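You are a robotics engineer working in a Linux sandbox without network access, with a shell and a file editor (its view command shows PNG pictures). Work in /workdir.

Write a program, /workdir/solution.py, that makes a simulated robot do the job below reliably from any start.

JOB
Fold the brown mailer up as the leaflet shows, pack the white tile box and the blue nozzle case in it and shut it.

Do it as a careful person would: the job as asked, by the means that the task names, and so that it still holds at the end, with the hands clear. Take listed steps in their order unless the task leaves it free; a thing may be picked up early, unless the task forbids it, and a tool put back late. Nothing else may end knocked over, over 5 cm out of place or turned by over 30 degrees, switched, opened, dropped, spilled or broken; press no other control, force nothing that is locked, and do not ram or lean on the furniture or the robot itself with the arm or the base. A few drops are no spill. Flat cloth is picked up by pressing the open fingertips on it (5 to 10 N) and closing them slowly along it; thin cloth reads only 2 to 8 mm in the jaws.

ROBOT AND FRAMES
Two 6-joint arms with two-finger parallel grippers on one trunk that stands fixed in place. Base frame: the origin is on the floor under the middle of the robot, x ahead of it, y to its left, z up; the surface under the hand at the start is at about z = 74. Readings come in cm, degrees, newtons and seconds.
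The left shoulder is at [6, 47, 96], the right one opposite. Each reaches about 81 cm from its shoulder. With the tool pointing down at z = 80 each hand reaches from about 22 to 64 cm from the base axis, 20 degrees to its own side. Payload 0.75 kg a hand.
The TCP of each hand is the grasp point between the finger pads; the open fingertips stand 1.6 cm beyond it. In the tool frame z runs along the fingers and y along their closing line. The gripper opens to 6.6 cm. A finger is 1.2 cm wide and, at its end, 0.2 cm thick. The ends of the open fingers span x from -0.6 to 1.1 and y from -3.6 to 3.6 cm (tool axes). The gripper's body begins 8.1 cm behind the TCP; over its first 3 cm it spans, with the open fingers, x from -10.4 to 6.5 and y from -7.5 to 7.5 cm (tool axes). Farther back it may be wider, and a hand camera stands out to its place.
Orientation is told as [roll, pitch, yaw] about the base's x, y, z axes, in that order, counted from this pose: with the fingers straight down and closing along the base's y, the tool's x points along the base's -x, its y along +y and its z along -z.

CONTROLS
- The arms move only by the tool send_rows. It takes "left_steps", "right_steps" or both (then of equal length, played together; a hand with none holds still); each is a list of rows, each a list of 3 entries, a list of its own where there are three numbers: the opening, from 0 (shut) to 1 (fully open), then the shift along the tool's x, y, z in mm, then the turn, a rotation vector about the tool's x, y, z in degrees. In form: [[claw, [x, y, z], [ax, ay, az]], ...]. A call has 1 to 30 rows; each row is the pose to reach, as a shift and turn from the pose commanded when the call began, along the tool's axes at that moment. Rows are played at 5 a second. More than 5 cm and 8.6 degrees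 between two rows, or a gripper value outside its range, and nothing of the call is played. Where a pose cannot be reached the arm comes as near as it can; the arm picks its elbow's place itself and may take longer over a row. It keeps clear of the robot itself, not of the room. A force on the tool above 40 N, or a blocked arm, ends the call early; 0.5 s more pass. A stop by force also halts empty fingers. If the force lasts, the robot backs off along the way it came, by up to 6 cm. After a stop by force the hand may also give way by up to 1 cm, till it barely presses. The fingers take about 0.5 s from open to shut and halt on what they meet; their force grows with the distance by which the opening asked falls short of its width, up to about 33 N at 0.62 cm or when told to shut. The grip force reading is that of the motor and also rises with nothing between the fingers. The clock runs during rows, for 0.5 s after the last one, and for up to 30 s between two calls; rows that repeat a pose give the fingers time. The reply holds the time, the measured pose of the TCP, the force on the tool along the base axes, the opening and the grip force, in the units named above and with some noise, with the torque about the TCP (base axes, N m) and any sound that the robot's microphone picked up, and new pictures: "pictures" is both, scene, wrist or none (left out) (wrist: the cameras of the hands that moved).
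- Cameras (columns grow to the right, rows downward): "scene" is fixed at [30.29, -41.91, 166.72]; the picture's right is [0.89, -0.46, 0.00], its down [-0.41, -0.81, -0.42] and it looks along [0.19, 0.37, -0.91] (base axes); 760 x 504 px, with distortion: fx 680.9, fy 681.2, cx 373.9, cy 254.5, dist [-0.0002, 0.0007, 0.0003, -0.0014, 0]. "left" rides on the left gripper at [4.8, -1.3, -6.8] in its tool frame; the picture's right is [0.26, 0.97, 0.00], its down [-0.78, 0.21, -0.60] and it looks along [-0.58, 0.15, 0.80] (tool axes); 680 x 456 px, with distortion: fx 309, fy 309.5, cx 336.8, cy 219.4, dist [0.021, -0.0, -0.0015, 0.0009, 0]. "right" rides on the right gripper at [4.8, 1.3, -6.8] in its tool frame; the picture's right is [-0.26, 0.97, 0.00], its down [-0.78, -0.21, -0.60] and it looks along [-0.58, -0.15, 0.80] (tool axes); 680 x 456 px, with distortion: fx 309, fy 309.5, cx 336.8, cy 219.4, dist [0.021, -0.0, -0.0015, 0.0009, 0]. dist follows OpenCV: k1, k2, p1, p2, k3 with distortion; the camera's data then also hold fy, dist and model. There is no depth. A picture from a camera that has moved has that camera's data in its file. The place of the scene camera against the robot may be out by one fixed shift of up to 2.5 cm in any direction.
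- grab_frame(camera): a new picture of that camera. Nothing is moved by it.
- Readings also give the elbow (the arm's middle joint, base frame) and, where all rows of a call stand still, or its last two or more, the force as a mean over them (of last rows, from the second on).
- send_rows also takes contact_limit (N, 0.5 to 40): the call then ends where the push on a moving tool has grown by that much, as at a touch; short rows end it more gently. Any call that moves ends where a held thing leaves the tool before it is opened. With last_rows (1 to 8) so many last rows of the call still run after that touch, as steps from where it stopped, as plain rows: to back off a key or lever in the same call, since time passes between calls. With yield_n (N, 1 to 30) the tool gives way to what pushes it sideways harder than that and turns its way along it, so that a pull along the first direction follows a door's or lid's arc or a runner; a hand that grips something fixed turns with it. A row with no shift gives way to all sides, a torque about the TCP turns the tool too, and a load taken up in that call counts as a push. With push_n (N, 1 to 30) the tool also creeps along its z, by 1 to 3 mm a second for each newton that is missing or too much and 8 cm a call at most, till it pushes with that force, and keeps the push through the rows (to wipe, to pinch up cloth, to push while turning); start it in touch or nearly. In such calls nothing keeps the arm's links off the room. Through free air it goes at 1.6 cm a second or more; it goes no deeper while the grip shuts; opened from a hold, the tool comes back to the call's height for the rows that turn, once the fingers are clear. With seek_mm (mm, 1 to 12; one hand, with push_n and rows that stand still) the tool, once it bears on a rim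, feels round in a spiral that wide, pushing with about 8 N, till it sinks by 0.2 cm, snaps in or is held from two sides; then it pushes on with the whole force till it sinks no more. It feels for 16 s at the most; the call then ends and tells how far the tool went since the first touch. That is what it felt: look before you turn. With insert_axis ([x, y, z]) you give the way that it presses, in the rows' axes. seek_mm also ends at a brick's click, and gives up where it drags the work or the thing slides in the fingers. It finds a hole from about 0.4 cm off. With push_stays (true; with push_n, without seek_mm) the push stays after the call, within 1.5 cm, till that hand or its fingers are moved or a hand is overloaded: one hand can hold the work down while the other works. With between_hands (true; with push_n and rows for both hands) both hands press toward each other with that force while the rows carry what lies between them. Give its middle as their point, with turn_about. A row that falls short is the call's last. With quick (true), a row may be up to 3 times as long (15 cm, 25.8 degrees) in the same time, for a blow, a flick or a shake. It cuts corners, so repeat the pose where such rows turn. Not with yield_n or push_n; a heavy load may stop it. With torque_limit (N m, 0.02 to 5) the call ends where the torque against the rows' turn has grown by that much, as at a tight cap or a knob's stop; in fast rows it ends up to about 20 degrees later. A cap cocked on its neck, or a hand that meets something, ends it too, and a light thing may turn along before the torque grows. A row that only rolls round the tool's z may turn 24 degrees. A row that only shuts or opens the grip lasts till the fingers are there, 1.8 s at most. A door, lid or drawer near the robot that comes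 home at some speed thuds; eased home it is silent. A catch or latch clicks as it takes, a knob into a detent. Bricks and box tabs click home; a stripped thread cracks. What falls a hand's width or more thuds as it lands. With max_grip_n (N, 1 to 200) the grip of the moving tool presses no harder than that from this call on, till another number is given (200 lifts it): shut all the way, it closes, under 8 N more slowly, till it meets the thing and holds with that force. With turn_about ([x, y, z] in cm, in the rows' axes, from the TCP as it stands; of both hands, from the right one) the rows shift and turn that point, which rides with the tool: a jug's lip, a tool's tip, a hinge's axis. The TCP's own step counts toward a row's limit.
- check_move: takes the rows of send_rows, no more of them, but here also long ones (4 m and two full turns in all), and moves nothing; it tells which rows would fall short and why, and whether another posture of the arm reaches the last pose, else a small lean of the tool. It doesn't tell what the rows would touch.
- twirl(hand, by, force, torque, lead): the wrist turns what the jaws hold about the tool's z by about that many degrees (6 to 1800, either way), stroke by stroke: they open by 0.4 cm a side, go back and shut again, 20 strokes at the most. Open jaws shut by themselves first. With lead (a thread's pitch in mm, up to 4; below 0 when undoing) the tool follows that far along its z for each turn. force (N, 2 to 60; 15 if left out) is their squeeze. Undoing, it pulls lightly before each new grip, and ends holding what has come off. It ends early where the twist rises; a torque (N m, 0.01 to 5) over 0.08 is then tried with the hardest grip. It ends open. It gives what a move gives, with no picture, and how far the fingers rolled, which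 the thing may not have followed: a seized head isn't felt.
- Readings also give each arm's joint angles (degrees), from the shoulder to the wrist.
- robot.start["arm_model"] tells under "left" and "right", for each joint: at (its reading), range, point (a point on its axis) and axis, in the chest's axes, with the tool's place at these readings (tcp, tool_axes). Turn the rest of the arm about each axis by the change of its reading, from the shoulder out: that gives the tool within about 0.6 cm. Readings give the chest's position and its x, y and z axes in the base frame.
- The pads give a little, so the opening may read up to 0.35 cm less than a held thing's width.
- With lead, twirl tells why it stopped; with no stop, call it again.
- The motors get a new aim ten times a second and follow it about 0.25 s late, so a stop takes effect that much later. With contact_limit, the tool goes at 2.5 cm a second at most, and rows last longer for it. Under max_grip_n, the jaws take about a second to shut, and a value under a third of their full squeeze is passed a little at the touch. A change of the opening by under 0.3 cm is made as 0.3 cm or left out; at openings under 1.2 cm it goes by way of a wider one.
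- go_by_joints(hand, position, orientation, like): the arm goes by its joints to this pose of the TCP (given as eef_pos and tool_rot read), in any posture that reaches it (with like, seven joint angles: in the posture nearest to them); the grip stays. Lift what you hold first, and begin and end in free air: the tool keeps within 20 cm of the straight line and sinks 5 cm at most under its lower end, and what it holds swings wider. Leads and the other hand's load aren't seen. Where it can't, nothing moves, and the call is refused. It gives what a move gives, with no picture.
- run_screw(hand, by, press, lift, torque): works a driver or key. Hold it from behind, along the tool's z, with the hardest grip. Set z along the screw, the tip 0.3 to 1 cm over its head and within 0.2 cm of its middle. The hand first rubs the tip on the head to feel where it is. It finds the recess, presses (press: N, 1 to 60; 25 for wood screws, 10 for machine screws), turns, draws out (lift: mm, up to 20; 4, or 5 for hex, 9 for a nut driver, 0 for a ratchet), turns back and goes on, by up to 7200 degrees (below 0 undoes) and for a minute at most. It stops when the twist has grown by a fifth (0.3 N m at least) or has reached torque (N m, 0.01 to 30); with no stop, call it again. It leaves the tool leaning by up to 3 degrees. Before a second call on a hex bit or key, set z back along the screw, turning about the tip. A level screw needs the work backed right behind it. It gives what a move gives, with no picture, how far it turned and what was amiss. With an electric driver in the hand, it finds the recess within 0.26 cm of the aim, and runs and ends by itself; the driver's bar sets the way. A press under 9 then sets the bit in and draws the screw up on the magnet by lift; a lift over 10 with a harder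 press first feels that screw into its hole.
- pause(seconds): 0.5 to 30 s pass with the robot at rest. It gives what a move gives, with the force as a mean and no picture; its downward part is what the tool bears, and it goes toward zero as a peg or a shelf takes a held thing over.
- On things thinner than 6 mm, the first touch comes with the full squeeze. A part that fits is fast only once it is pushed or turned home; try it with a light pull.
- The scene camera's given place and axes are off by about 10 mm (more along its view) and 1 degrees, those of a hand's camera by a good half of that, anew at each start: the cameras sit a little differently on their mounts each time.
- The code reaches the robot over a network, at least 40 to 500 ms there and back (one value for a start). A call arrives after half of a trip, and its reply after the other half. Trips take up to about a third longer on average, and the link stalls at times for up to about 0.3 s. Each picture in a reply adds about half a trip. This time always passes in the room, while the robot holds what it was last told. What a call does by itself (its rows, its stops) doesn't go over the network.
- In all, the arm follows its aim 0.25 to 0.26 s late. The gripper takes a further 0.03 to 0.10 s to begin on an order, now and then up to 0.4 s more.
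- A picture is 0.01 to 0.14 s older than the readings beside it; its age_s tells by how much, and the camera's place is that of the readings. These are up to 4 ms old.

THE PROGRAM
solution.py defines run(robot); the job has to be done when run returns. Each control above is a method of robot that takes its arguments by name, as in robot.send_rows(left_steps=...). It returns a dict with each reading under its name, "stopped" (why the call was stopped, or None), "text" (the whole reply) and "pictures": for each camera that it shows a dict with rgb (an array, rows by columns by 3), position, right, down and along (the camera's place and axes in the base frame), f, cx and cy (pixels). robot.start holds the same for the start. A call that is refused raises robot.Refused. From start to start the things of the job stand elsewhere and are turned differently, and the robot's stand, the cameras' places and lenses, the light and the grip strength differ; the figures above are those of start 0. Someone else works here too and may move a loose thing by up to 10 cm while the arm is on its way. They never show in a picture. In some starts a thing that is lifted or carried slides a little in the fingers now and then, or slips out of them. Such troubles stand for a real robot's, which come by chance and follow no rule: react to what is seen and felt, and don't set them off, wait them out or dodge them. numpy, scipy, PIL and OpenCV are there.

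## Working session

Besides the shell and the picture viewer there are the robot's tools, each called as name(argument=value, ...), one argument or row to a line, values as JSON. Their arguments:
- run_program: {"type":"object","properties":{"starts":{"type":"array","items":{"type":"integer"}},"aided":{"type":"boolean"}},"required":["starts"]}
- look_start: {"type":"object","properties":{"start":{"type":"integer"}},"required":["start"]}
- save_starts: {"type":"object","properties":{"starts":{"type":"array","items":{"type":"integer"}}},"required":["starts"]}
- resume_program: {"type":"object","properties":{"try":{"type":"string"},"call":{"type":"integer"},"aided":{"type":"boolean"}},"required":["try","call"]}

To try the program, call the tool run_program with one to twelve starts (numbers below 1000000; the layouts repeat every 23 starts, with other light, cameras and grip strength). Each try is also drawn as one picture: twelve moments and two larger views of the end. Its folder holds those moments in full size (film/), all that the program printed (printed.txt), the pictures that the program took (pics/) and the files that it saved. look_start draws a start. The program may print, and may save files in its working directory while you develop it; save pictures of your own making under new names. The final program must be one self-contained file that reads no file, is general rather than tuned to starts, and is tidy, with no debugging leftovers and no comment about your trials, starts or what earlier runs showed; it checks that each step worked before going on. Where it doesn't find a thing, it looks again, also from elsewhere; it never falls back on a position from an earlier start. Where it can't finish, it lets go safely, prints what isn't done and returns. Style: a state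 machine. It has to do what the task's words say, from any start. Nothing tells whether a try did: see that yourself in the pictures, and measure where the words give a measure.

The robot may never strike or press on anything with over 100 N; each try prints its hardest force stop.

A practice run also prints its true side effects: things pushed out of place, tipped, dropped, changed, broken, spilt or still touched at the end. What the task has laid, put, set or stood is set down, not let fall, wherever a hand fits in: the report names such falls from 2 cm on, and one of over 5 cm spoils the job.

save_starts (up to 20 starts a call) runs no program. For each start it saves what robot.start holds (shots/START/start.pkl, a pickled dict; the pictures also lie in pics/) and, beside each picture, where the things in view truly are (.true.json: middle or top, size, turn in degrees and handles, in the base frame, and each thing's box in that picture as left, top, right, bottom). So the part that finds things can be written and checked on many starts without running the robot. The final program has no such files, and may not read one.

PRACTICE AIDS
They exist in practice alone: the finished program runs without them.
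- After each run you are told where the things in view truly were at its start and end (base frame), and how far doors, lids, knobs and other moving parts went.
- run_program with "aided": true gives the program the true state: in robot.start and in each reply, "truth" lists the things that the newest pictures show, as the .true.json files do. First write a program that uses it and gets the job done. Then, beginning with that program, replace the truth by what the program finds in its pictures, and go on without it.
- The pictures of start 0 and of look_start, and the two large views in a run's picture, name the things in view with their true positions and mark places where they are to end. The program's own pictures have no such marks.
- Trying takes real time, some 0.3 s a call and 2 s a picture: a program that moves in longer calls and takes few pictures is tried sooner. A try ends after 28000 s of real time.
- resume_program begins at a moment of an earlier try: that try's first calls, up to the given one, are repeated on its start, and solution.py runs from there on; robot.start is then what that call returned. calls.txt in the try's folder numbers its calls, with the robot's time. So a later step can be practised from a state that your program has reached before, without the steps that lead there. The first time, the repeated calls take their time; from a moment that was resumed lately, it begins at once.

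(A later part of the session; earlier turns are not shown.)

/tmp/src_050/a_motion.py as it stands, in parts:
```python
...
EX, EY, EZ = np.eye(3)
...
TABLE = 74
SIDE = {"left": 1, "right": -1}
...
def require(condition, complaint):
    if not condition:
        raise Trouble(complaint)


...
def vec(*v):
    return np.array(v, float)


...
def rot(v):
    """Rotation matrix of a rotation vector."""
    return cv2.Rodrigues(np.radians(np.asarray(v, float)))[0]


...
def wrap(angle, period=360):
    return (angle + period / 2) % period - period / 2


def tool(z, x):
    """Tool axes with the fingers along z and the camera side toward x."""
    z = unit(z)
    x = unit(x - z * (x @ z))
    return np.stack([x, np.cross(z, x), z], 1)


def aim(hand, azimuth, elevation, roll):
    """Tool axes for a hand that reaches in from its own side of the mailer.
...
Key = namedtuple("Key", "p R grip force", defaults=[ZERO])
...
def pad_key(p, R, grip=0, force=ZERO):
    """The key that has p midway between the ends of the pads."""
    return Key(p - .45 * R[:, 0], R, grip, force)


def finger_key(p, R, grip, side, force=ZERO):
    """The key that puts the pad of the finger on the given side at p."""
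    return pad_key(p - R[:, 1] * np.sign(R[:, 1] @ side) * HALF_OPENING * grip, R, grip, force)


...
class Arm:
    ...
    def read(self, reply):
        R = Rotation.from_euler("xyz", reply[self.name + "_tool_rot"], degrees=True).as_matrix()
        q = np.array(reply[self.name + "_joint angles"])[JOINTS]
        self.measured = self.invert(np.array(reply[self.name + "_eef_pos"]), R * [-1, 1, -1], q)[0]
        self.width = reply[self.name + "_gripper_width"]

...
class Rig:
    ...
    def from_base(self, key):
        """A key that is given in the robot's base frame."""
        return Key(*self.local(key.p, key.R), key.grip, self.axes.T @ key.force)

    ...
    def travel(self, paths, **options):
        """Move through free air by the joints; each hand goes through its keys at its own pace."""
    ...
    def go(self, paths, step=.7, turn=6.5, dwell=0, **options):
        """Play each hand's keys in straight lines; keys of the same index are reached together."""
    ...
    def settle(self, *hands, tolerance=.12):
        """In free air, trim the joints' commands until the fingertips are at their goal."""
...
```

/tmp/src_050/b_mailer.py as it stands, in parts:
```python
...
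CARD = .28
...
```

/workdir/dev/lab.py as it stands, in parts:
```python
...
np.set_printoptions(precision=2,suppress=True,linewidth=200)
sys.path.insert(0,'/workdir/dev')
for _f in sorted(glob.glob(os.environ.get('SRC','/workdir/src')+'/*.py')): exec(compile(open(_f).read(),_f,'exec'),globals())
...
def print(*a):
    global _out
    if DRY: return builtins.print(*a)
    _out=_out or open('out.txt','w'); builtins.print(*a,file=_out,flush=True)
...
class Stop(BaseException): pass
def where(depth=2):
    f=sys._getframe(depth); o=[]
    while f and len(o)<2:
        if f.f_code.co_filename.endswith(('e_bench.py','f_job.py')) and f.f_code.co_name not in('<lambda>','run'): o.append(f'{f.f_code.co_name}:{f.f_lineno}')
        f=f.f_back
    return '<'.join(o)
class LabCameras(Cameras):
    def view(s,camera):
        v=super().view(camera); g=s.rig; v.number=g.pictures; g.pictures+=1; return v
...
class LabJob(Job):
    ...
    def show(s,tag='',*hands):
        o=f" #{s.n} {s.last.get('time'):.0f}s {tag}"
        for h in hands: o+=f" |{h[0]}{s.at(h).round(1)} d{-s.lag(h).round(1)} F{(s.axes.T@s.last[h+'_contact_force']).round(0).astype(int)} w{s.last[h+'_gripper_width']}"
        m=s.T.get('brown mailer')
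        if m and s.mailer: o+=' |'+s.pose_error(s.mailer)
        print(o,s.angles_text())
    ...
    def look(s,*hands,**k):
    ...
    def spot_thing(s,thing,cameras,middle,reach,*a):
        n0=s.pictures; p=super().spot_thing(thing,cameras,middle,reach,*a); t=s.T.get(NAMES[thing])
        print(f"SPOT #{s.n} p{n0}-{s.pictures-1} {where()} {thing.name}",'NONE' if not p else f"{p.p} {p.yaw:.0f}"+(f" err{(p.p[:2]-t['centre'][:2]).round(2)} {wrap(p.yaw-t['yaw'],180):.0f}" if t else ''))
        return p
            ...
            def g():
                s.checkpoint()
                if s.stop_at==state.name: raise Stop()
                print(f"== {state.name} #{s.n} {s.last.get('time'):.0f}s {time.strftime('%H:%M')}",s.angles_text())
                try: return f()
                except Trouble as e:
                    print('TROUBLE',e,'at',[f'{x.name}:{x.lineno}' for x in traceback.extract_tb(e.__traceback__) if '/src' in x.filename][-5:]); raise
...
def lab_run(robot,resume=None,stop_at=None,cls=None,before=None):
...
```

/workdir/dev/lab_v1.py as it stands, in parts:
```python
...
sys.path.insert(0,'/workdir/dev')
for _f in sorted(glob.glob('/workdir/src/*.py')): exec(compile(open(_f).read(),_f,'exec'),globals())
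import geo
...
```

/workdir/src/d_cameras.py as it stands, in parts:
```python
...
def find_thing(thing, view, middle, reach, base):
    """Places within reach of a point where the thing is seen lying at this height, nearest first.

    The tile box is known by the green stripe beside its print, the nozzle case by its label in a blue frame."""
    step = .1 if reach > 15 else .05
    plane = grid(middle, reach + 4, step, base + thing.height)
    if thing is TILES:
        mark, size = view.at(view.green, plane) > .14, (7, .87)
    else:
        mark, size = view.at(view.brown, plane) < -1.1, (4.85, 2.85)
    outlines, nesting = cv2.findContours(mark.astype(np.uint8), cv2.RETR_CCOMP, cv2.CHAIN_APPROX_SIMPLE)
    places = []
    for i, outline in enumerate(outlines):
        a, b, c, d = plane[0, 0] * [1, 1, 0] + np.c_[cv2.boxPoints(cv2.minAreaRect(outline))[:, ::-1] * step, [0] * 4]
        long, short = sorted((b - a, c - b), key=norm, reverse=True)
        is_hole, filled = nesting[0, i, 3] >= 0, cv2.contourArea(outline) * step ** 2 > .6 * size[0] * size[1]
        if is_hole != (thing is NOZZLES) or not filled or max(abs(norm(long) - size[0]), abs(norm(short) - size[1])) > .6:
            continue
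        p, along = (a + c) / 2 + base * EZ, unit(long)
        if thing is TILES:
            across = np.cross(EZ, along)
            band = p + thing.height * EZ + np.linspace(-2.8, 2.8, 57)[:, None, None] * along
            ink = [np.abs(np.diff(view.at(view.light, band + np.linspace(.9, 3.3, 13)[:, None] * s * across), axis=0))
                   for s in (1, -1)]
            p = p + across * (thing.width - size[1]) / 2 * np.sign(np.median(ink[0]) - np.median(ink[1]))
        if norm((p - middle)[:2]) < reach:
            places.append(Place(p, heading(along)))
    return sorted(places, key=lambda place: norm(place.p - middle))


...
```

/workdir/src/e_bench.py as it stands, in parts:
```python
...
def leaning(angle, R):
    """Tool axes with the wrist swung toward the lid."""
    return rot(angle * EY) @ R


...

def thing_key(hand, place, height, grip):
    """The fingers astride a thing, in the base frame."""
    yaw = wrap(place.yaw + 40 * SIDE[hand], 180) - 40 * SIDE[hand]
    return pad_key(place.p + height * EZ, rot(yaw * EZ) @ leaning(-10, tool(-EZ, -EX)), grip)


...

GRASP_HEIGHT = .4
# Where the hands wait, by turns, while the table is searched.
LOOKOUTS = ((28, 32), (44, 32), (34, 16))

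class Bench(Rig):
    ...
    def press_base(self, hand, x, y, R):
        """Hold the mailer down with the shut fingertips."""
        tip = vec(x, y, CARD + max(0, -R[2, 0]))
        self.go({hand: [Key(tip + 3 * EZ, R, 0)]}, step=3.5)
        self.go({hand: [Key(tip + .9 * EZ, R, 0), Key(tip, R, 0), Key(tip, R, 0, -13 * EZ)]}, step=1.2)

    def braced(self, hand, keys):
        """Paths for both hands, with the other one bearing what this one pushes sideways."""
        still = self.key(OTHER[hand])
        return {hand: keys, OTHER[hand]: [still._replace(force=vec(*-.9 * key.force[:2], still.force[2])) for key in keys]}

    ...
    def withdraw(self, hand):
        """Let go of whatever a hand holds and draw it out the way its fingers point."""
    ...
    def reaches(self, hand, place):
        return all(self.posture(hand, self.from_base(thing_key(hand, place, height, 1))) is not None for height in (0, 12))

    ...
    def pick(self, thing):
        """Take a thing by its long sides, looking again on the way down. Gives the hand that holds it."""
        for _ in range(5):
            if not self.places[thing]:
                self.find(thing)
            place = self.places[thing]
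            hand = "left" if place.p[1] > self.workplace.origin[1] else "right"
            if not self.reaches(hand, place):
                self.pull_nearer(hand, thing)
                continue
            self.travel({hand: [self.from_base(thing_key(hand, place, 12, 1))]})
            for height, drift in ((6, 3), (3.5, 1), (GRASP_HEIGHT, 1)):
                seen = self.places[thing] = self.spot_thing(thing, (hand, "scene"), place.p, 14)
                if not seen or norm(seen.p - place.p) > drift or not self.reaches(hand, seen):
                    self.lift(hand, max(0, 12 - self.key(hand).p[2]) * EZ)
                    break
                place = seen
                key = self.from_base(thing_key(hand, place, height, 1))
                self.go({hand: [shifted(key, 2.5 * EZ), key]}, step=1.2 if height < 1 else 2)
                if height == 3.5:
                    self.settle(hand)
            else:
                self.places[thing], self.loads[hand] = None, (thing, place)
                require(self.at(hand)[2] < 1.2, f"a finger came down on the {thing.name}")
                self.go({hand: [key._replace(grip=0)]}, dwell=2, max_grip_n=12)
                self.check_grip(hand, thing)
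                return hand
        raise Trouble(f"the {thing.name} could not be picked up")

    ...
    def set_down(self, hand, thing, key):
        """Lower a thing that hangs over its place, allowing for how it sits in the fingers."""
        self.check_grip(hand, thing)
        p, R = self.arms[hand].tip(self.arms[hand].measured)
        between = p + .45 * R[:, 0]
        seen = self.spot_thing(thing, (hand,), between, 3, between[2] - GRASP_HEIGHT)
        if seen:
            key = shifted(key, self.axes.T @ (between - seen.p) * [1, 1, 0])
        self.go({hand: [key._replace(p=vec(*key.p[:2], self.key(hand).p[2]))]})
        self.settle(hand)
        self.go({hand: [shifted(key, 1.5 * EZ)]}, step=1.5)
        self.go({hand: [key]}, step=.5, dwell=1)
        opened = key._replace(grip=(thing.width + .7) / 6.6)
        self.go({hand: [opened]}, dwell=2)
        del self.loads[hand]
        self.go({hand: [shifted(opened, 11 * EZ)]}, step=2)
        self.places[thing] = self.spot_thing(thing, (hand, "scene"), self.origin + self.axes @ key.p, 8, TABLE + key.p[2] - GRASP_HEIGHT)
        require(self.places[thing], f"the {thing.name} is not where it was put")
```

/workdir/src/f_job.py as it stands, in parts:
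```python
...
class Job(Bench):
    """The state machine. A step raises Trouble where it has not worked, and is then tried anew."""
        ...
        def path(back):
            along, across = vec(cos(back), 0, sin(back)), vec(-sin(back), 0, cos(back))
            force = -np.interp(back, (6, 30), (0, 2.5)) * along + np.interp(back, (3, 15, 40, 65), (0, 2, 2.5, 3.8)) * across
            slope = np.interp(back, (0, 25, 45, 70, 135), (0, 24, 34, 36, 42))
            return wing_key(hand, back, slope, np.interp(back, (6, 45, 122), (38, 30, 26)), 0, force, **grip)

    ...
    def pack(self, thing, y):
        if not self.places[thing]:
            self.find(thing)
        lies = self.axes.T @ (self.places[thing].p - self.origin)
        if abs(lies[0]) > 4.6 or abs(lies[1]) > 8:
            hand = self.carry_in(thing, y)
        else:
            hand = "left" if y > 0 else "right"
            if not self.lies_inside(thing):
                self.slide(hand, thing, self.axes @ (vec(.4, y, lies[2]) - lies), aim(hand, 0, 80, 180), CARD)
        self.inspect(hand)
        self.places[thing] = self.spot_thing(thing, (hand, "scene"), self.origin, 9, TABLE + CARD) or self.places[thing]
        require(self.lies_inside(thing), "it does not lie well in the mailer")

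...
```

```bash
cd /workdir; rm dev/deadline; cp -r src /tmp/src_051; cat > dev/ed.py <<'EOF'
def sub(f,a,b,n=1):
    s=open(f).read(); assert s.count(a)>=1,(f,a); assert n!=1 or s.count(a)==1,(f,a,s.count(a)); open(f,'w').write(s.replace(a,b))
def between(f,a,b,new):
    s=open(f).read(); i=s.index(a); j=s.index(b,i+1); open(f,'w').write(s[:i]+new+s[j:])
A,B,C,D,E,F=('/workdir/src/'+x for x in('a_motion.py','b_mailer.py','c_vision.py','d_cameras.py','e_bench.py','f_job.py'))
EOF
python3 - <<'EOF'
import sys; sys.path.insert(0,'/workdir/dev')
from ed import *
sub(E,'''def thing_key(hand, place, height, grip):
    """The fingers astride a thing, in the base frame."""
    yaw = wrap(place.yaw + 40 * SIDE[hand], 180) - 40 * SIDE[hand]
    return pad_key(place.p + height * EZ, rot(yaw * EZ) @ leaning(-10, tool(-EZ, -EX)), grip)
''','''def thing_key(hand, place, height, grip, slant=0):
    """The fingers astride a thing, in the base frame. Coming down at a slant keeps it in the camera's view."""
    turn = rot((wrap(place.yaw + 40 * SIDE[hand], 180) - 40 * SIDE[hand]) * EZ)
    return pad_key(place.p + height * turn @ vec(-slant, 0, 1), turn @ leaning(-10, tool(-EZ, -EX)), grip)
''')
sub(E,"self.from_base(thing_key(hand, place, height, 1))) is not None for height in (0, 12))","self.from_base(thing_key(hand, place, height, 1, SLANT))) is not None for height in (0, 12))")
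sub(E,"thing_key(hand, place, 12, 1))]})","thing_key(hand, place, 12, 1, SLANT))]})")
sub(E,"key = self.from_base(thing_key(hand, place, height, 1))\n","key = self.from_base(thing_key(hand, place, height, 1, SLANT * (height > 1)))\n")
sub(E,"GRASP_HEIGHT = .4\n","GRASP_HEIGHT = .4\nSLANT = .36\n")
between(E,"        self.places[thing] = self.spot_thing(thing, (hand, \"scene\"), self.origin + self.axes @ key.p","\n","")
s=open(E).read(); i=s.index('\n        require(self.places[thing], f"the {thing.name} is not where'); open(E,'w').write(s[:i].rstrip('\n')+'\n')
sub(F,"""self.origin, 9, TABLE + CARD) or self.places[thing]""","""self.origin, 9, TABLE + CARD)""")
sub(D,"""            p = p + across * (thing.width - size[1]) / 2 * np.sign(np.median(ink[0]) - np.median(ink[1]))
""","""            left, right = map(np.median, ink)
            if max(left, right) < 2 * min(left, right):
                continue
            p = p + across * (thing.width - size[1]) / 2 * np.sign(left - right)
""")
EOF
tail -4 src/e_bench.py; ls runs/051_start0/ck*FRONT* runs/051_start2/ck*SIDE*
cat > dev/x1.py <<'EOF'
from lab import *
def pry_trials(g,variants):
    hand,other,s='right','left',-1; g.verbose=False
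    pressing=aim(other,0,65,180)
    g.travel({other:[Key(vec(.8,.5,4),pressing,0)],hand:[Key(vec(-7.5,-8,5),leaning(-10,aim(hand,0,70,180)),1)]}); g.look()
    g.press_base(other,.8,.5,pressing)
    for twist,lean,el,push,step,top in variants:
        R=rot(twist*EZ)@leaning(-lean,aim(hand,0,el,180)); floor=.65*R[2,0]+.03
        def key(gap,rise,f=0): return finger_key(vec(-10.7-gap,-4.8,floor+rise),R,1,-EX,f*EX)
        try:
            g.go({hand:[key(.8,2),key(.6,.8)]},step=2); g.settle(hand)
            g.go(g.braced(hand,[key(.5,.4),key(.5,.1),key(.5,-.08),key(.25,-.08),key(0,-.08)]+[key(0,-.08,push*u) for u in(.25,.5,.75,1)])); g.show('  pushed',hand)
            g.go(g.braced(hand,[key(0,r,push) for r in np.arange(0,top+.01,step)])); g.show(f'tw{twist} ln{lean} el{el} F{push} st{step}',hand)
            g.go(g.braced(hand,[key(0,top),key(.8,top),key(.8,2)])); g.verbose=False; Job.look(g)
        except Trouble as e: print('T',str(e)[:80]); g.withdraw(hand); g.press_base(other,.8,.5,pressing)
    raise Stop()
class Latch(LabJob):
    variants=[]
    def latch(g,hand):
        s=SIDE[hand]; g.verbose=False; c=g.clicks
        for el,grip,N,press,dwell in g.variants:
            g.go({hand:[Key(vec(.45,s*(7.9 if el>85 else 7.6),2.9),aim(hand,0,el,-90),grip,-press*EZ)]},turn=3,dwell=dwell,max_grip_n=N); g.show(f'el{el} g{grip} N{N} p{press}',hand)
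            if g.clicks>c: break
        raise Stop()
EOF
cat > solution.py <<'EOF'
import sys; sys.path.insert(0,'/workdir/dev')
from x1 import *
def run(robot):
    if robot.start['time']<200:
        V=[(0,10,70,7,.15,1.05),(-14,10,70,7,.15,1.05),(14,10,70,7,.15,1.05),(0,10,82,7,.15,1.05),(-14,10,70,4,.15,1.05),(0,10,70,7,.35,1.05)]
        lab_run(robot,resume=('051_start0',90),before=lambda g:pry_trials(g,V))
    else:
        Latch.variants=[(88,0,25,0,1),(91,0,25,10,3),(91,0,25,18,5),(86,0,25,18,1),(95,0,25,18,2),(91,0,12,18,4),(91,0,7,14,4)]
        lab_run(robot,resume=('051_start2',181),cls=Latch)
EOF
```

```text
        opened = key._replace(grip=(thing.width + .7) / 6.6)
        self.go({hand: [opened]}, dwell=2)
        del self.loads[hand]
        self.go({hand: [shifted(opened, 11 * EZ)]}, step=2)
runs/051_start0/ck_144_FRONT.pkl
runs/051_start0/ck_184_FRONT.pkl
runs/051_start0/ck_233_FRONT.pkl
runs/051_start0/ck_273_FRONT.pkl
runs/051_start0/ck_286_FRONT.pkl
runs/051_start0/ck_89_FRONT.pkl
runs/051_start2/ck_181_LEFT_SIDE.pkl
runs/051_start2/ck_228_LEFT_SIDE.pkl
runs/051_start2/ck_255_LEFT_SIDE.pkl
runs/051_start2/ck_306_LEFT_SIDE.pkl
runs/051_start2/ck_347_LEFT_SIDE.pkl
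runs/051_start2/ck_392_LEFT_SIDE.pkl
```

```bash
cd /workdir; cat solution.py; echo ------; cat dev/x1.py; ls runs | tail -20
```

```text
import sys; sys.path.insert(0,'/workdir/dev')
from x1 import *
def run(robot):
    if robot.start['time']<200:
        V=[(0,10,70,7,.15,1.05),(-14,10,70,7,.15,1.05),(14,10,70,7,.15,1.05),(0,10,82,7,.15,1.05),(-14,10,70,4,.15,1.05),(0,10,70,7,.35,1.05)]
        lab_run(robot,resume=('051_start0',90),before=lambda g:pry_trials(g,V))
    else:
        Latch.variants=[(88,0,25,0,1),(91,0,25,10,3),(91,0,25,18,5),(86,0,25,18,1),(95,0,25,18,2),(91,0,12,18,4),(91,0,7,14,4)]
        lab_run(robot,resume=('051_start2',181),cls=Latch)
------
from lab import *
def pry_trials(g,variants):
    hand,other,s='right','left',-1; g.verbose=False
    pressing=aim(other,0,65,180)
    g.travel({other:[Key(vec(.8,.5,4),pressing,0)],hand:[Key(vec(-7.5,-8,5),leaning(-10,aim(hand,0,70,180)),1)]}); g.look()
    g.press_base(other,.8,.5,pressing)
    for twist,lean,el,push,step,top in variants:
        R=rot(twist*EZ)@leaning(-lean,aim(hand,0,el,180)); floor=.65*R[2,0]+.03
        def key(gap,rise,f=0): return finger_key(vec(-10.7-gap,-4.8,floor+rise),R,1,-EX,f*EX)
        try:
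            g.go({hand:[key(.8,2),key(.6,.8)]},step=2); g.settle(hand)
            g.go(g.braced(hand,[key(.5,.4),key(.5,.1),key(.5,-.08),key(.25,-.08),key(0,-.08)]+[key(0,-.08,push*u) for u in(.25,.5,.75,1)])); g.show('  pushed',hand)
            g.go(g.braced(hand,[key(0,r,push) for r in np.arange(0,top+.01,step)])); g.show(f'tw{twist} ln{lean} el{el} F{push} st{step}',hand)
            g.go(g.braced(hand,[key(0,top),key(.8,top),key(.8,2)])); g.verbose=False; Job.look(g)
        except Trouble as e: print('T',str(e)[:80]); g.withdraw(hand); g.press_base(other,.8,.5,pressing)
    raise Stop()
class Latch(LabJob):
    variants=[]
    def latch(g,hand):
        s=SIDE[hand]; g.verbose=False; c=g.clicks
        for el,grip,N,press,dwell in g.variants:
            g.go({hand:[Key(vec(.45,s*(7.9 if el>85 else 7.6),2.9),aim(hand,0,el,-90),grip,-press*EZ)]},turn=3,dwell=dwell,max_grip_n=N); g.show(f'el{el} g{grip} N{N} p{press}',hand)
            if g.clicks>c: break
        raise Stop()
044_start11
045_start11
046_start11
047_start11
048_start11
049_start11
050_start0
050_start11
051_start0
051_start1
051_start10
051_start11
051_start15
051_start2
051_start3
051_start4
051_start5
051_start7
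051_start8
051_start9
```

```bash
cd /workdir; wc -l src/*.py dev/lab.py; cat dev/lab.py
```

```text
  322 src/a_motion.py
   58 src/b_mailer.py
  249 src/c_vision.py
  164 src/d_cameras.py
  299 src/e_bench.py
  686 src/f_job.py
  131 dev/lab.py
 1909 total
"""development harness round the program in src/"""
import resource,sys,os,glob,pickle,builtins,copy,types,time,traceback
import numpy as np
np.set_printoptions(precision=2,suppress=True,linewidth=200)
sys.path.insert(0,'/workdir/dev')
for _f in sorted(glob.glob(os.environ.get('SRC','/workdir/src')+'/*.py')): exec(compile(open(_f).read(),_f,'exec'),globals())
_out=None; DRY=False
def print(*a):
    global _out
    if DRY: return builtins.print(*a)
    _out=_out or open('out.txt','w'); builtins.print(*a,file=_out,flush=True)
SHORT={'front':'F','back':'B','lid':'L','tuck':'T'}
for _s in SIDE:
    for _n,_k in(('front ear','FE'),('back ear','BE'),('wing','W'),('outer','O'),('top','P'),('inner','I')): SHORT[f'{_s} {_n}']=_s[0]+_k
TRUE={'front wall':'front','back wall':'back','lid':'lid','tuck flap':'tuck'}
for _s in SIDE:
    for _n,_k in(('front ear','front ear'),('back ear','back ear'),('lid wing','wing'),('outer wall','outer'),('wall top','top'),('inner wall','inner')): TRUE[f'{_s} {_n}']=f'{_s} {_k}'
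NAMES={TILES:'white tile box',NOZZLES:'blue nozzle case'}
class Stop(BaseException): pass
def where(depth=2):
    f=sys._getframe(depth); o=[]
    while f and len(o)<2:
        if f.f_code.co_filename.endswith(('e_bench.py','f_job.py')) and f.f_code.co_name not in('<lambda>','run'): o.append(f'{f.f_code.co_name}:{f.f_lineno}')
        f=f.f_back
    return '<'.join(o)
class LabCameras(Cameras):
    def view(s,camera):
        v=super().view(camera); g=s.rig; v.number=g.pictures; g.pictures+=1; return v
    def sight(s,view):
        ok=super().sight(view); g=s.rig
        g.records.append(dict(kind='sight',n=g.n,ok=ok,views=[meta(view)],blank=s.blanks[-1],truth=g.T.get('brown mailer')))
        if not ok: print(f'   sight {view.camera} pic{view.number} REJECTED')
        return ok
    def calibrate(s):
        m=super().calibrate(); g=s.rig
        print('   calibrated',len(s.sightings),'rms',np.sqrt((s.misses**2).mean(1)).round(1),g.pose_error(m))
        for h,a in g.arms.items(): print('    ',h,a.errors)
        print('     scene',s.scene_errors); return m
def meta(v): return dict(number=v.number,camera=v.camera,position=v.position,axes=v.axes,play=v.play,joints=v.joints)
class LabJob(Job):
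    stop_at=None; verbose=True
    def __init__(s,robot):
        s.n=0; s.pictures=0; s.A={}; s.T={}; s.last=dict(robot.start); s.last.pop('pictures',None); s.records=[]; s.fresh=set()
        super().__init__(robot); s.cameras.__class__=LabCameras; s.note(robot.start)
    def note(s,r):
        for t in r.get('truth',[]):
            s.T[t['name']]=t; n=t['name'].replace('brown mailer ','')
            if 'now' in t: s.A[TRUE.get(n,n)]=t['now']; s.fresh.add(TRUE.get(n,n))
    def call(s,control,**k):
        if os.path.exists('/workdir/dev/deadline') and time.time()>float(open('/workdir/dev/deadline').read()): print('WALL CLOCK'); raise Stop()
        s.n+=1
        r=super().call(control,**k); s.last.update({k:v for k,v in r.items() if k not in('pictures','truth')})
        if control!='grab_frame': s.fresh=set()
        s.note(r)
        ex=[l for l in r.get('text','').split('\n') if l and not l.startswith(('time','left_','right_','chest','left joints','right joints','stops so far'))]
        if ex and control!='grab_frame': print('  !!',s.n,ex)
        if control=='send_rows' and s.verbose: s.show(where(),*[h for h in SIDE if h+'_steps' in k])
        return r
    def angles_text(s): return ' '.join(f"{SHORT.get(k,k)}={v:.0f}{'' if k in s.fresh else '?'}" for k,v in s.A.items() if abs(v)>1.5 and not(s.mailer and s.mailer.doubt.get(k,1)<.1 and abs(v-s.mailer[k])<6))
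    def show(s,tag='',*hands):
        o=f" #{s.n} {s.last.get('time'):.0f}s {tag}"
        for h in hands: o+=f" |{h[0]}{s.at(h).round(1)} d{-s.lag(h).round(1)} F{(s.axes.T@s.last[h+'_contact_force']).round(0).astype(int)} w{s.last[h+'_gripper_width']}"
        m=s.T.get('brown mailer')
        if m and s.mailer: o+=' |'+s.pose_error(s.mailer)
        print(o,s.angles_text())
    def pose_error(s,m):
        t=s.T.get('brown mailer')
        if not t: return f'at {m.origin[:2]} {m.yaw:.1f}'
        return f"err{(m.origin[:2]-t['centre'][:2]).round(1)} {wrap(m.yaw-t['yaw']-90):.0f}"+(f" tilt{t['tilt']}" if t['tilt'] else '')
    def look(s,*hands,**k):
        known=copy.deepcopy(s.mailer); views=[]; real=s.cameras.view
        def spy(c): views.append(real(c)); return views[-1]
        s.cameras.view=spy; t0=time.process_time()
        try: return super().look(*hands,**k)
        finally:
            del s.cameras.view; m=s.mailer; dt=time.process_time()-t0
            s.records.append(dict(kind='look',n=s.n,state=s.state.name,where=where(),known=known,views=[meta(v) for v in views],k=k,seen=copy.deepcopy(m),A={c:s.A[c] for c in s.fresh},truth=s.T.get('brown mailer'),keys={h:(s.arms[h].tip(s.arms[h].measured),s.arms[h].width) for h in SIDE}))
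            o=[]
            for c in CREASES:
                if m.doubt[c]>.1 or abs(s.A.get(c,m[c])-m[c])>6:
                    tr=f'/{s.A[c]:.0f}' if c in s.fresh else ''
                    o.append(f"{SHORT[c]}={m[c]:.0f}{tr}"+('!' if tr and abs(s.A[c]-m[c])>6 else ''))
            print(f"LOOK #{s.n} p{views[0].number if views else ''} {where()} {''.join(h[0] for h in hands)} {s.pose_error(m)} mis{[round(m.misfit(v)) for v in views]} {' '.join(o)} ({dt:.1f}s)")
    def spot_thing(s,thing,cameras,middle,reach,*a):
        n0=s.pictures; p=super().spot_thing(thing,cameras,middle,reach,*a); t=s.T.get(NAMES[thing])
        print(f"SPOT #{s.n} p{n0}-{s.pictures-1} {where()} {thing.name}",'NONE' if not p else f"{p.p} {p.yaw:.0f}"+(f" err{(p.p[:2]-t['centre'][:2]).round(2)} {wrap(p.yaw-t['yaw'],180):.0f}" if t else ''))
        return p
    def find(s,*things):
        n0=s.pictures
        try: return super().find(*things)
        finally:
            for thing in things:
                p=s.places[thing]; t=s.T.get(NAMES[thing])
                print(f"FIND #{s.n} p{n0}-{s.pictures-1} {thing.name}",'NONE' if not p else f"{p.p} {p.yaw:.0f}"+(f" err{(p.p[:2]-t['centre'][:2]).round(2)} {wrap(p.yaw-t['yaw'],180):.0f}" if t else ''))
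    def choose_workplace(s):
        w=super().choose_workplace(); print('   workplace',w.origin); return w
    def steps(s):
        def wrapped(state,f):
            def g():
                s.checkpoint()
                if s.stop_at==state.name: raise Stop()
                print(f"== {state.name} #{s.n} {s.last.get('time'):.0f}s {time.strftime('%H:%M')}",s.angles_text())
                try: return f()
                except Trouble as e:
                    print('TROUBLE',e,'at',[f'{x.name}:{x.lineno}' for x in traceback.extract_tb(e.__traceback__) if '/src' in x.filename][-5:]); raise
            return g
        return {k:wrapped(k,f) for k,f in super().steps().items()}
    def checkpoint(s):
        if DRY: return
        keep={k:s.__dict__.pop(k) for k in('robot','records')}
        pickle.dump(s,open(f'ck_{s.n}_{s.state.name}.pkl','wb')); s.__dict__.update(keep)
        pickle.dump(s.records,open('records.pkl','wb'))
def lab_run(robot,resume=None,stop_at=None,cls=None,before=None):
    if resume:
        g=pickle.load(open(glob.glob(f'/workdir/runs/{resume[0]}/ck_{resume[1]}_*.pkl')[0],'rb')); g.robot=robot; g.records=[]; g.pictures=0
        if cls: g.__class__=cls
    else: g=(cls or LabJob)(robot)
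    g.stop_at=stop_at
    try:
        if before: before(g)
        g.run()
    except Stop: pass
    finally:
        print(f"== END #{g.n} {g.last.get('time')}s {g.state.name} tries",{k.name:v for k,v in g.attempts.items() if v>1},g.angles_text(),f'cpu {time.process_time():.0f} rss {resource.getrusage(0).ru_maxrss//1024}',time.strftime('%H:%M'))
        g.checkpoint()
def load_view(run,m):
    import json
    f=[x for x in sorted(glob.glob(f'/workdir/runs/{run}/pics/*.png')) if not os.path.basename(x).startswith('000')][m['number']]
    assert m['camera'] in f,(f,m)
    c=json.load(open(f[:-3]+'json')); c['rgb']=cv2.imread(f)[...,::-1].copy()
    v=View(c,m['position'],m['axes'],m['play']); v.camera,v.joints,v.number,v.file,v.rgb=m['camera'],m['joints'],m['number'],f,c['rgb']; return v
```

```bash
cd /workdir; sed -i "s/'051_start0',90/'051_start0',89/" solution.py; ls runs/051_start0/ck_* runs/051_start2/ck_*; rm -f dev/deadline; cat src/a_motion.py src/b_mailer.py
```

```text
runs/051_start0/ck_0_SURVEY.pkl
runs/051_start0/ck_144_FRONT.pkl
runs/051_start0/ck_146_CENTRE.pkl
runs/051_start0/ck_159_CALIBRATE.pkl
runs/051_start0/ck_184_FRONT.pkl
runs/051_start0/ck_233_FRONT.pkl
runs/051_start0/ck_235_CENTRE.pkl
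runs/051_start0/ck_248_CALIBRATE.pkl
runs/051_start0/ck_273_FRONT.pkl
runs/051_start0/ck_286_FRONT.pkl
runs/051_start0/ck_29_CLEAR.pkl
runs/051_start0/ck_51_CENTRE.pkl
runs/051_start0/ck_64_CALIBRATE.pkl
runs/051_start0/ck_89_FRONT.pkl
runs/051_start2/ck_0_SURVEY.pkl
runs/051_start2/ck_117_BACK.pkl
runs/051_start2/ck_144_RIGHT_EARS.pkl
runs/051_start2/ck_163_LEFT_EARS.pkl
runs/051_start2/ck_181_LEFT_SIDE.pkl
runs/051_start2/ck_228_LEFT_SIDE.pkl
runs/051_start2/ck_255_LEFT_SIDE.pkl
runs/051_start2/ck_29_CLEAR.pkl
runs/051_start2/ck_306_LEFT_SIDE.pkl
runs/051_start2/ck_347_LEFT_SIDE.pkl
runs/051_start2/ck_392_LEFT_SIDE.pkl
runs/051_start2/ck_53_CENTRE.pkl
runs/051_start2/ck_66_CALIBRATE.pkl
runs/051_start2/ck_91_FRONT.pkl
import copy
import cv2
import numpy as np
from collections import Counter, namedtuple
from contextlib import suppress
from enum import Enum
from scipy.optimize import least_squares
from scipy.spatial import cKDTree
from scipy.spatial.transform import Rotation

# Units are cm, degrees and newtons throughout.
EX, EY, EZ = np.eye(3)
ZERO = np.zeros(3)
TABLE = 74
SIDE = {"left": 1, "right": -1}
OTHER = {"left": "right", "right": "left"}


class Trouble(Exception):
    """A step cannot be finished."""


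def require(condition, complaint):
    if not condition:
        raise Trouble(complaint)


# ---------------------------------------------------------------- geometry

def sin(a):
    return np.sin(np.radians(a))


def cos(a):
    return np.cos(np.radians(a))


def vec(*v):
    return np.array(v, float)


def norm(v):
    return float(np.linalg.norm(v))


def unit(v):
    return np.asarray(v, float) / norm(v)


def rot(v):
    """Rotation matrix of a rotation vector."""
    return cv2.Rodrigues(np.radians(np.asarray(v, float)))[0]


def rotvec(R):
    return Rotation.from_matrix(R).as_rotvec(degrees=True)


def heading(v):
    return float(np.degrees(np.arctan2(v[1], v[0])))


def wrap(angle, period=360):
    return (angle + period / 2) % period - period / 2


def tool(z, x):
    """Tool axes with the fingers along z and the camera side toward x."""
    z = unit(z)
    x = unit(x - z * (x @ z))
    return np.stack([x, np.cross(z, x), z], 1)


def aim(hand, azimuth, elevation, roll):
    """Tool axes for a hand that reaches in from its own side of the mailer.

    Azimuth swings the wrist toward the lid. At roll 0 the camera hangs below
    the fingers, at -90 it faces the robot, at 180 it is on top."""
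    s = SIDE[hand]
    flat = vec(sin(azimuth), s * cos(azimuth), 0)
    below = flat * sin(elevation) - EZ * cos(elevation)
    across = vec(cos(azimuth), -s * sin(azimuth), 0)
    return tool(-flat * cos(elevation) - EZ * sin(elevation), below * cos(roll) + across * sin(roll))


# -------------------------------------------------------------------- arms

# A goal for a hand in the mailer's frame: the point midway between the
# fingertips, the tool's axes, the opening and the force that it is to exert.
Key = namedtuple("Key", "p R grip force", defaults=[ZERO])

TIP = 1.6
HALF_OPENING = 3.3
JOINTS = [0, 1, 3, 4, 5, 6]
JOINT_STIFFNESS = vec(.75, 4, 4, .175, .65, .175)
JOINT_LAG = vec(.18, .75, .5, .1, .3, .25)
JOINT_SAG = vec(0, .45, -.1, 0, .1, 0)


def pad_key(p, R, grip=0, force=ZERO):
    """The key that has p midway between the ends of the pads."""
    return Key(p - .45 * R[:, 0], R, grip, force)


def finger_key(p, R, grip, side, force=ZERO):
    """The key that puts the pad of the finger on the given side at p."""
    return pad_key(p - R[:, 1] * np.sign(R[:, 1] @ side) * HALF_OPENING * grip, R, grip, force)


def shifted(key, by):
    return key._replace(p=key.p + by)


class Arm:
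    """Kinematics of one arm, its calibration and what it has been told."""

    def __init__(self, name, start):
        model = start["arm_model"][name]
        chest = vec(0, 0, round(start["chest position"][2]))
        self.name = name
        self.zero = np.array(model["at"])[JOINTS]
        self.limits = np.array(model["range"])[JOINTS]
        self.points = np.array(model["point"])[JOINTS] + chest
        self.axes = np.array([unit(a) for a in np.array(model["axis"])[JOINTS]])
        self.tcp = np.array(model["tcp"]) + chest
        self.tcp_axes = Rotation.from_matrix(np.array(model["tool_axes"]).T).as_matrix()
        self.shoulder = vec(6, 47 * SIDE[name], chest[2])
        # Joint offsets, camera shift and turn, shoulder shift and turn.
        self.errors = np.zeros(18)
        self.grip = 1.0
        self.lagging = np.zeros(6)
        self.sag = JOINT_SAG.copy()
        self.read(start)
        self.reset()

    def chain(self, q):
        R, t, points, axes = np.eye(3), ZERO, [], []
        for point, axis, angle in zip(self.points, self.axes, q - self.zero):
            points.append(R @ point + t)
            axes.append(R @ axis)
            Q = rot(axis * angle)
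            t, R = t + R @ (point - Q @ point), R @ Q
        return R @ self.tcp + t, R @ self.tcp_axes, np.array(points), np.array(axes)

    def invert(self, p, R, q):
        """Joint angles near q for a pose as the motors read it, and what is left over."""
        weight = vec(1, 1, 1, .3, .3, .3)
        for _ in range(40):
            p_now, R_now, points, axes = self.chain(q)
            miss = np.r_[p - p_now, rotvec(R @ R_now.T)] * weight
            if norm(miss) < .005:
                break
            J = np.vstack([np.radians(np.cross(axes, p_now - points)).T, axes.T]) * weight[:, None]
            dq = np.linalg.solve(J.T @ J + 1e-4 * np.eye(6), J.T @ miss)
            q = np.clip(q + dq * min(1, 15 / np.abs(dq).max()), *self.limits.T)
        return q, norm(miss)

    def true_tcp(self, q, errors=None):
        e = self.errors if errors is None else errors
        p, R = self.chain(q + e[:6])[:2]
        B = rot(e[15:])
        return B @ (p - self.shoulder) + self.shoulder + e[12:15], B @ R

    def tip(self, q):
        p, R = self.true_tcp(q)
        return p + TIP * R[:, 2], R

    def solve(self, tip, R, q):
        e = self.errors
        B = rot(e[15:])
        p = B.T @ (tip - TIP * R[:, 2] - self.shoulder - e[12:15]) + self.shoulder
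        q, miss = self.invert(p, B.T @ R, q + e[:6])
        return q - e[:6], miss

    def read(self, reply):
        R = Rotation.from_euler("xyz", reply[self.name + "_tool_rot"], degrees=True).as_matrix()
        q = np.array(reply[self.name + "_joint angles"])[JOINTS]
        self.measured = self.invert(np.array(reply[self.name + "_eef_pos"]), R * [-1, 1, -1], q)[0]
        self.width = reply[self.name + "_gripper_width"]

    def reset(self):
        """After a stop the robot takes the pose where it stands as the commanded one."""
        self.goal = self.measured.copy()
        self.force = ZERO
        self.command = self.chain(self.goal)[:2]

    def lead(self, q, force):
        """The pose to command so that the soft joints stand at q and exert this force."""
        self.lagging = np.clip(self.lagging + (q - self.goal) / .25, -1, 1)
        self.goal, self.force = q, force
        p, R, points, axes = self.chain(q)
        torque = np.cross(axes, p + TIP * R[:, 2] - points) @ force / 100
        return self.chain(q + JOINT_LAG * self.lagging - self.sag + torque / JOINT_STIFFNESS)[:2]


class Rig:
    """Moves both hands through keys that are given in the mailer's frame."""

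    def __init__(self, robot):
        self.robot = robot
        self.arms = {name: Arm(name, robot.start) for name in SIDE}
        self.origin, self.axes = vec(35, 0, TABLE), np.eye(3)
        self.clicks = 0

    def call(self, control, **arguments):
        reply = getattr(self.robot, control)(**arguments)
        if "left_eef_pos" in reply:
            for arm in self.arms.values():
                arm.read(reply)
        self.clicks += "heard: click" in reply["text"]
        return reply

    def local(self, p, R):
        return self.axes.T @ (p - self.origin), self.axes.T @ R

    def from_base(self, key):
        """A key that is given in the robot's base frame."""
        return Key(*self.local(key.p, key.R), key.grip, self.axes.T @ key.force)

    def key(self, hand):
        """What the hand was last told."""
        arm = self.arms[hand]
        return self.from_base(Key(*arm.tip(arm.goal), arm.grip, arm.force))

    def at(self, hand):
        """Where the fingertips have got to."""
        arm = self.arms[hand]
        return self.local(*arm.tip(arm.measured))[0]

    def lag(self, hand):
        return self.key(hand).p - self.at(hand)

    def joints(self, hand, p, R, q):
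        q, miss = self.arms[hand].solve(self.origin + self.axes @ p, self.axes @ R, q)
        require(miss < .5, f"a pose is out of the {hand} arm's reach")
        return q

    def posture(self, hand, key):
        """Joint angles for a key with the wrist bent downward, or None if it is out of reach."""
        arm = self.arms[hand]
        for forearm, roll in ((0, 0), (70, -110), (-70, 110), (40, 110), (-40, -110)):
            q, miss = arm.solve(self.origin + self.axes @ key.p, self.axes @ key.R, vec(45, 35, 95, forearm, 50, roll))
            if miss < .1 and q[4] > 0 and q[2] > 25:
                return q
        return None

    def travel(self, paths, **options):
        """Move through free air by the joints; each hand goes through its keys at its own pace."""
        plan = {}
        for hand, keys in paths.items():
            arm, plan[hand] = self.arms[hand], []
            q = arm.goal
            for key in keys:
                end = self.posture(hand, key)
                require(end is not None, f"a pose is out of the {hand} arm's reach")
                way = [arm.tip(q + (end - q) * u) for u in np.linspace(0, 1, 9)]
                count = int(np.ceil(8 * max(max(norm(b[0] - a[0]) / 3.8, norm(rotvec(a[1].T @ b[1])) / 7.8, .1)
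                                            for a, b in zip(way, way[1:]))))
                plan[hand] += [(q + (end - q) * u, key.grip, ZERO) for u in np.arange(1, count + 1) / count]
                q = end
        count = max(map(len, plan.values()))
        self.play({hand: rows + rows[-1:] * (count - len(rows)) for hand, rows in plan.items()}, **options)

    def go(self, paths, step=.7, turn=6.5, dwell=0, **options):
        """Play each hand's keys in straight lines; keys of the same index are reached together."""
        last = {hand: self.key(hand) for hand in paths}
        plan = {hand: [] for hand in paths}
        for i in range(max(map(len, paths.values()))):
            goal = {hand: keys[min(i, len(keys) - 1)] for hand, keys in paths.items()}
            count = int(np.ceil(max(max(1, norm(goal[h].p - a.p) / step, norm(rotvec(a.R.T @ goal[h].R)) / turn,
                                        norm((goal[h].force - a.force) * [1, 1, .3]) / 2) for h, a in last.items())))
            for hand, a in last.items():
                b = goal[hand]
                q = plan[hand][-1][0] if plan[hand] else self.arms[hand].goal
                swing = rotvec(a.R.T @ b.R)
                for u in np.arange(1, count + 1) / count:
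                    q = self.joints(hand, a.p + (b.p - a.p) * u, a.R @ rot(swing * u), q)
                    plan[hand].append((q, a.grip + (b.grip - a.grip) * u, a.force + (b.force - a.force) * u))
            last = goal
        self.play({hand: rows + rows[-1:] * dwell for hand, rows in plan.items()}, **options)

    def play(self, plan, **options):
        """Send rows of joint goals, opening and force."""
        poses = {hand: [(*self.arms[hand].command, self.arms[hand].grip)] for hand in plan}
        for rows in zip(*plan.values()):
            ends = {h: (*self.arms[h].lead(q, self.axes @ force), grip) for h, (q, grip, force) in zip(plan, rows)}
            moves = {h: (p - poses[h][-1][0], rotvec(poses[h][-1][1].T @ R)) for h, (p, R, _) in ends.items()}
            count = int(np.ceil(max(max(1, norm(d) / 4.8, norm(w) / 8.3) for d, w in moves.values())))
            for hand, (d, w) in moves.items():
                p, R, _ = poses[hand][-1]
                poses[hand] += [(p + d * u, R @ rot(w * u), ends[hand][2]) for u in np.arange(1, count + 1) / count]
        for i in range(0, len(next(iter(poses.values()))) - 1, 30):
            steps = {}
            for hand, track in poses.items():
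                (p0, R0, _), *batch = track[i:i + 31]
                steps[hand + "_steps"] = [[float(np.clip(grip, 0, 1)), (10 * R0.T @ (p - p0)).tolist(),
                                           rotvec(R0.T @ R).tolist()] for p, R, grip in batch]
                self.arms[hand].command, self.arms[hand].grip = batch[-1][:2], batch[-1][2]
            reply = self.call("send_rows", **steps, **options)
            short = [hand for hand in SIDE if hand + " hand out of reach" in reply["text"]]
            for hand in SIDE if reply["stopped"] else short:
                self.arms[hand].reset()
            if reply["stopped"] or short:
                raise Trouble(f"a move was cut short ({reply['stopped'] or 'out of reach'})")

    def lift(self, hand, by):
        """Take the load off a hand and move it straight away."""
        key = self.key(hand)._replace(force=ZERO)
        self.go({hand: [key, shifted(key, by)]}, step=2)

    def settle(self, *hands, tolerance=.12):
        """In free air, trim the joints' commands until the fingertips are at their goal."""
        for _ in range(3):
            off = [hand for hand in hands if norm(self.lag(hand)) > tolerance]
            if not off:
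                return
            for arm in map(self.arms.get, off):
                miss = arm.goal - arm.measured
                miss[np.abs(miss) < .06] = 0
                arm.sag = arm.sag - miss * np.where(np.sign(miss) * arm.lagging > .9, .8, .3)
                arm.lagging = np.where(miss != 0, np.sign(miss), arm.lagging)
            self.play({hand: [(self.arms[hand].goal, self.arms[hand].grip, ZERO)] * 2 for hand in off})


# ------------------------------------------------------------------ mailer
# The mailer's frame has its origin on the table under the middle of the base,
# x toward the lid, y to the left. Outlines are those of the flat blank.

CARD = .28
Panel = namedtuple("Panel", "parent hinge out outline")


def arc(x, y, radius, start, end, count):
    return [(x + radius * cos(a), y + radius * sin(a)) for a in np.linspace(start, end, count)]


def mirrored(half):
    return half + [(x, -y) for x, y in half[::-1]]


def lay_out_panels():
    panels = {
        "base": Panel(None, ZERO, EX, mirrored([(-4.64, 8.33), (4.64, 8.33)])),
        "front": Panel("base", -4.64 * EX, -EX, mirrored(arc(-10.7, 0, 1.1, 15, 90, 4) + [(-10.7, 8), (-4.64, 8)])),
        "back": Panel("base", 4.64 * EX, EX, mirrored([(4.64, 8), (10.75, 8)])),
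        "lid": Panel("back", 10.75 * EX, EX, mirrored([(10.75, 7.2), (19.7, 7.2)])),
        "tuck": Panel("lid", 19.7 * EX, EX, mirrored([(19.7, 6.7)] + arc(22.9, 4.4, 2.3, 90, 0, 5))),
    }
    ear = [(4.95, 8), (10.55, 8), (10.45, 9.7), (8.9, 12.2), (5.3, 12.2), (4.95, 11.9)]
    wing = [(10.95, 7.2), (11.6, 9.2), (13, 11), (14.9, 12.3), (17.2, 12.3), (19.1, 7.2)]
    for side, s in SIDE.items():
        for name, parent, outline in (
                ("front ear", "front", [(-x, y) for x, y in ear]),
                ("back ear", "back", ear),
                ("wing", "lid", wing),
                ("outer", "base", [(-4.78, 8.33), (4.78, 8.33), (4.78, 14.43), (-4.78, 14.43)]),
                ("top", side + " outer", [(-4.38, 14.43), (4.38, 14.43), (4.38, 15.1), (-4.38, 15.1)]),
                ("inner", side + " top", [(-4.35, 15.1), (4.35, 15.1), (4.05, 21.05), (-4.05, 21.05)])):
            panels[f"{side} {name}"] = Panel(parent, s * outline[0][1] * EY, s * EY, [(x, s * y) for x, y in outline])
    return panels


PANELS = lay_out_panels()


def fold(angles):
    """Turn and shift of every panel for the given crease angles."""
    poses = {"base": (np.eye(3), ZERO)}
    for name, panel in list(PANELS.items())[1:]:
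        R, t = poses[panel.parent]
        Q = rot(np.cross(panel.out, EZ) * angles.get(name, 0))
        hinge = panel.hinge + EZ * CARD / 2
        poses[name] = R @ Q, t + R @ (hinge - Q @ hinge)
    return poses


def spot(angles, name, x, y, z=0.0):
    """Where a point of the flat blank lies once folded, and the way its panel's inner face looks."""
    R, t = fold(angles)[name]
    return R @ vec(x, y, z) + t, R[:, 2]
```

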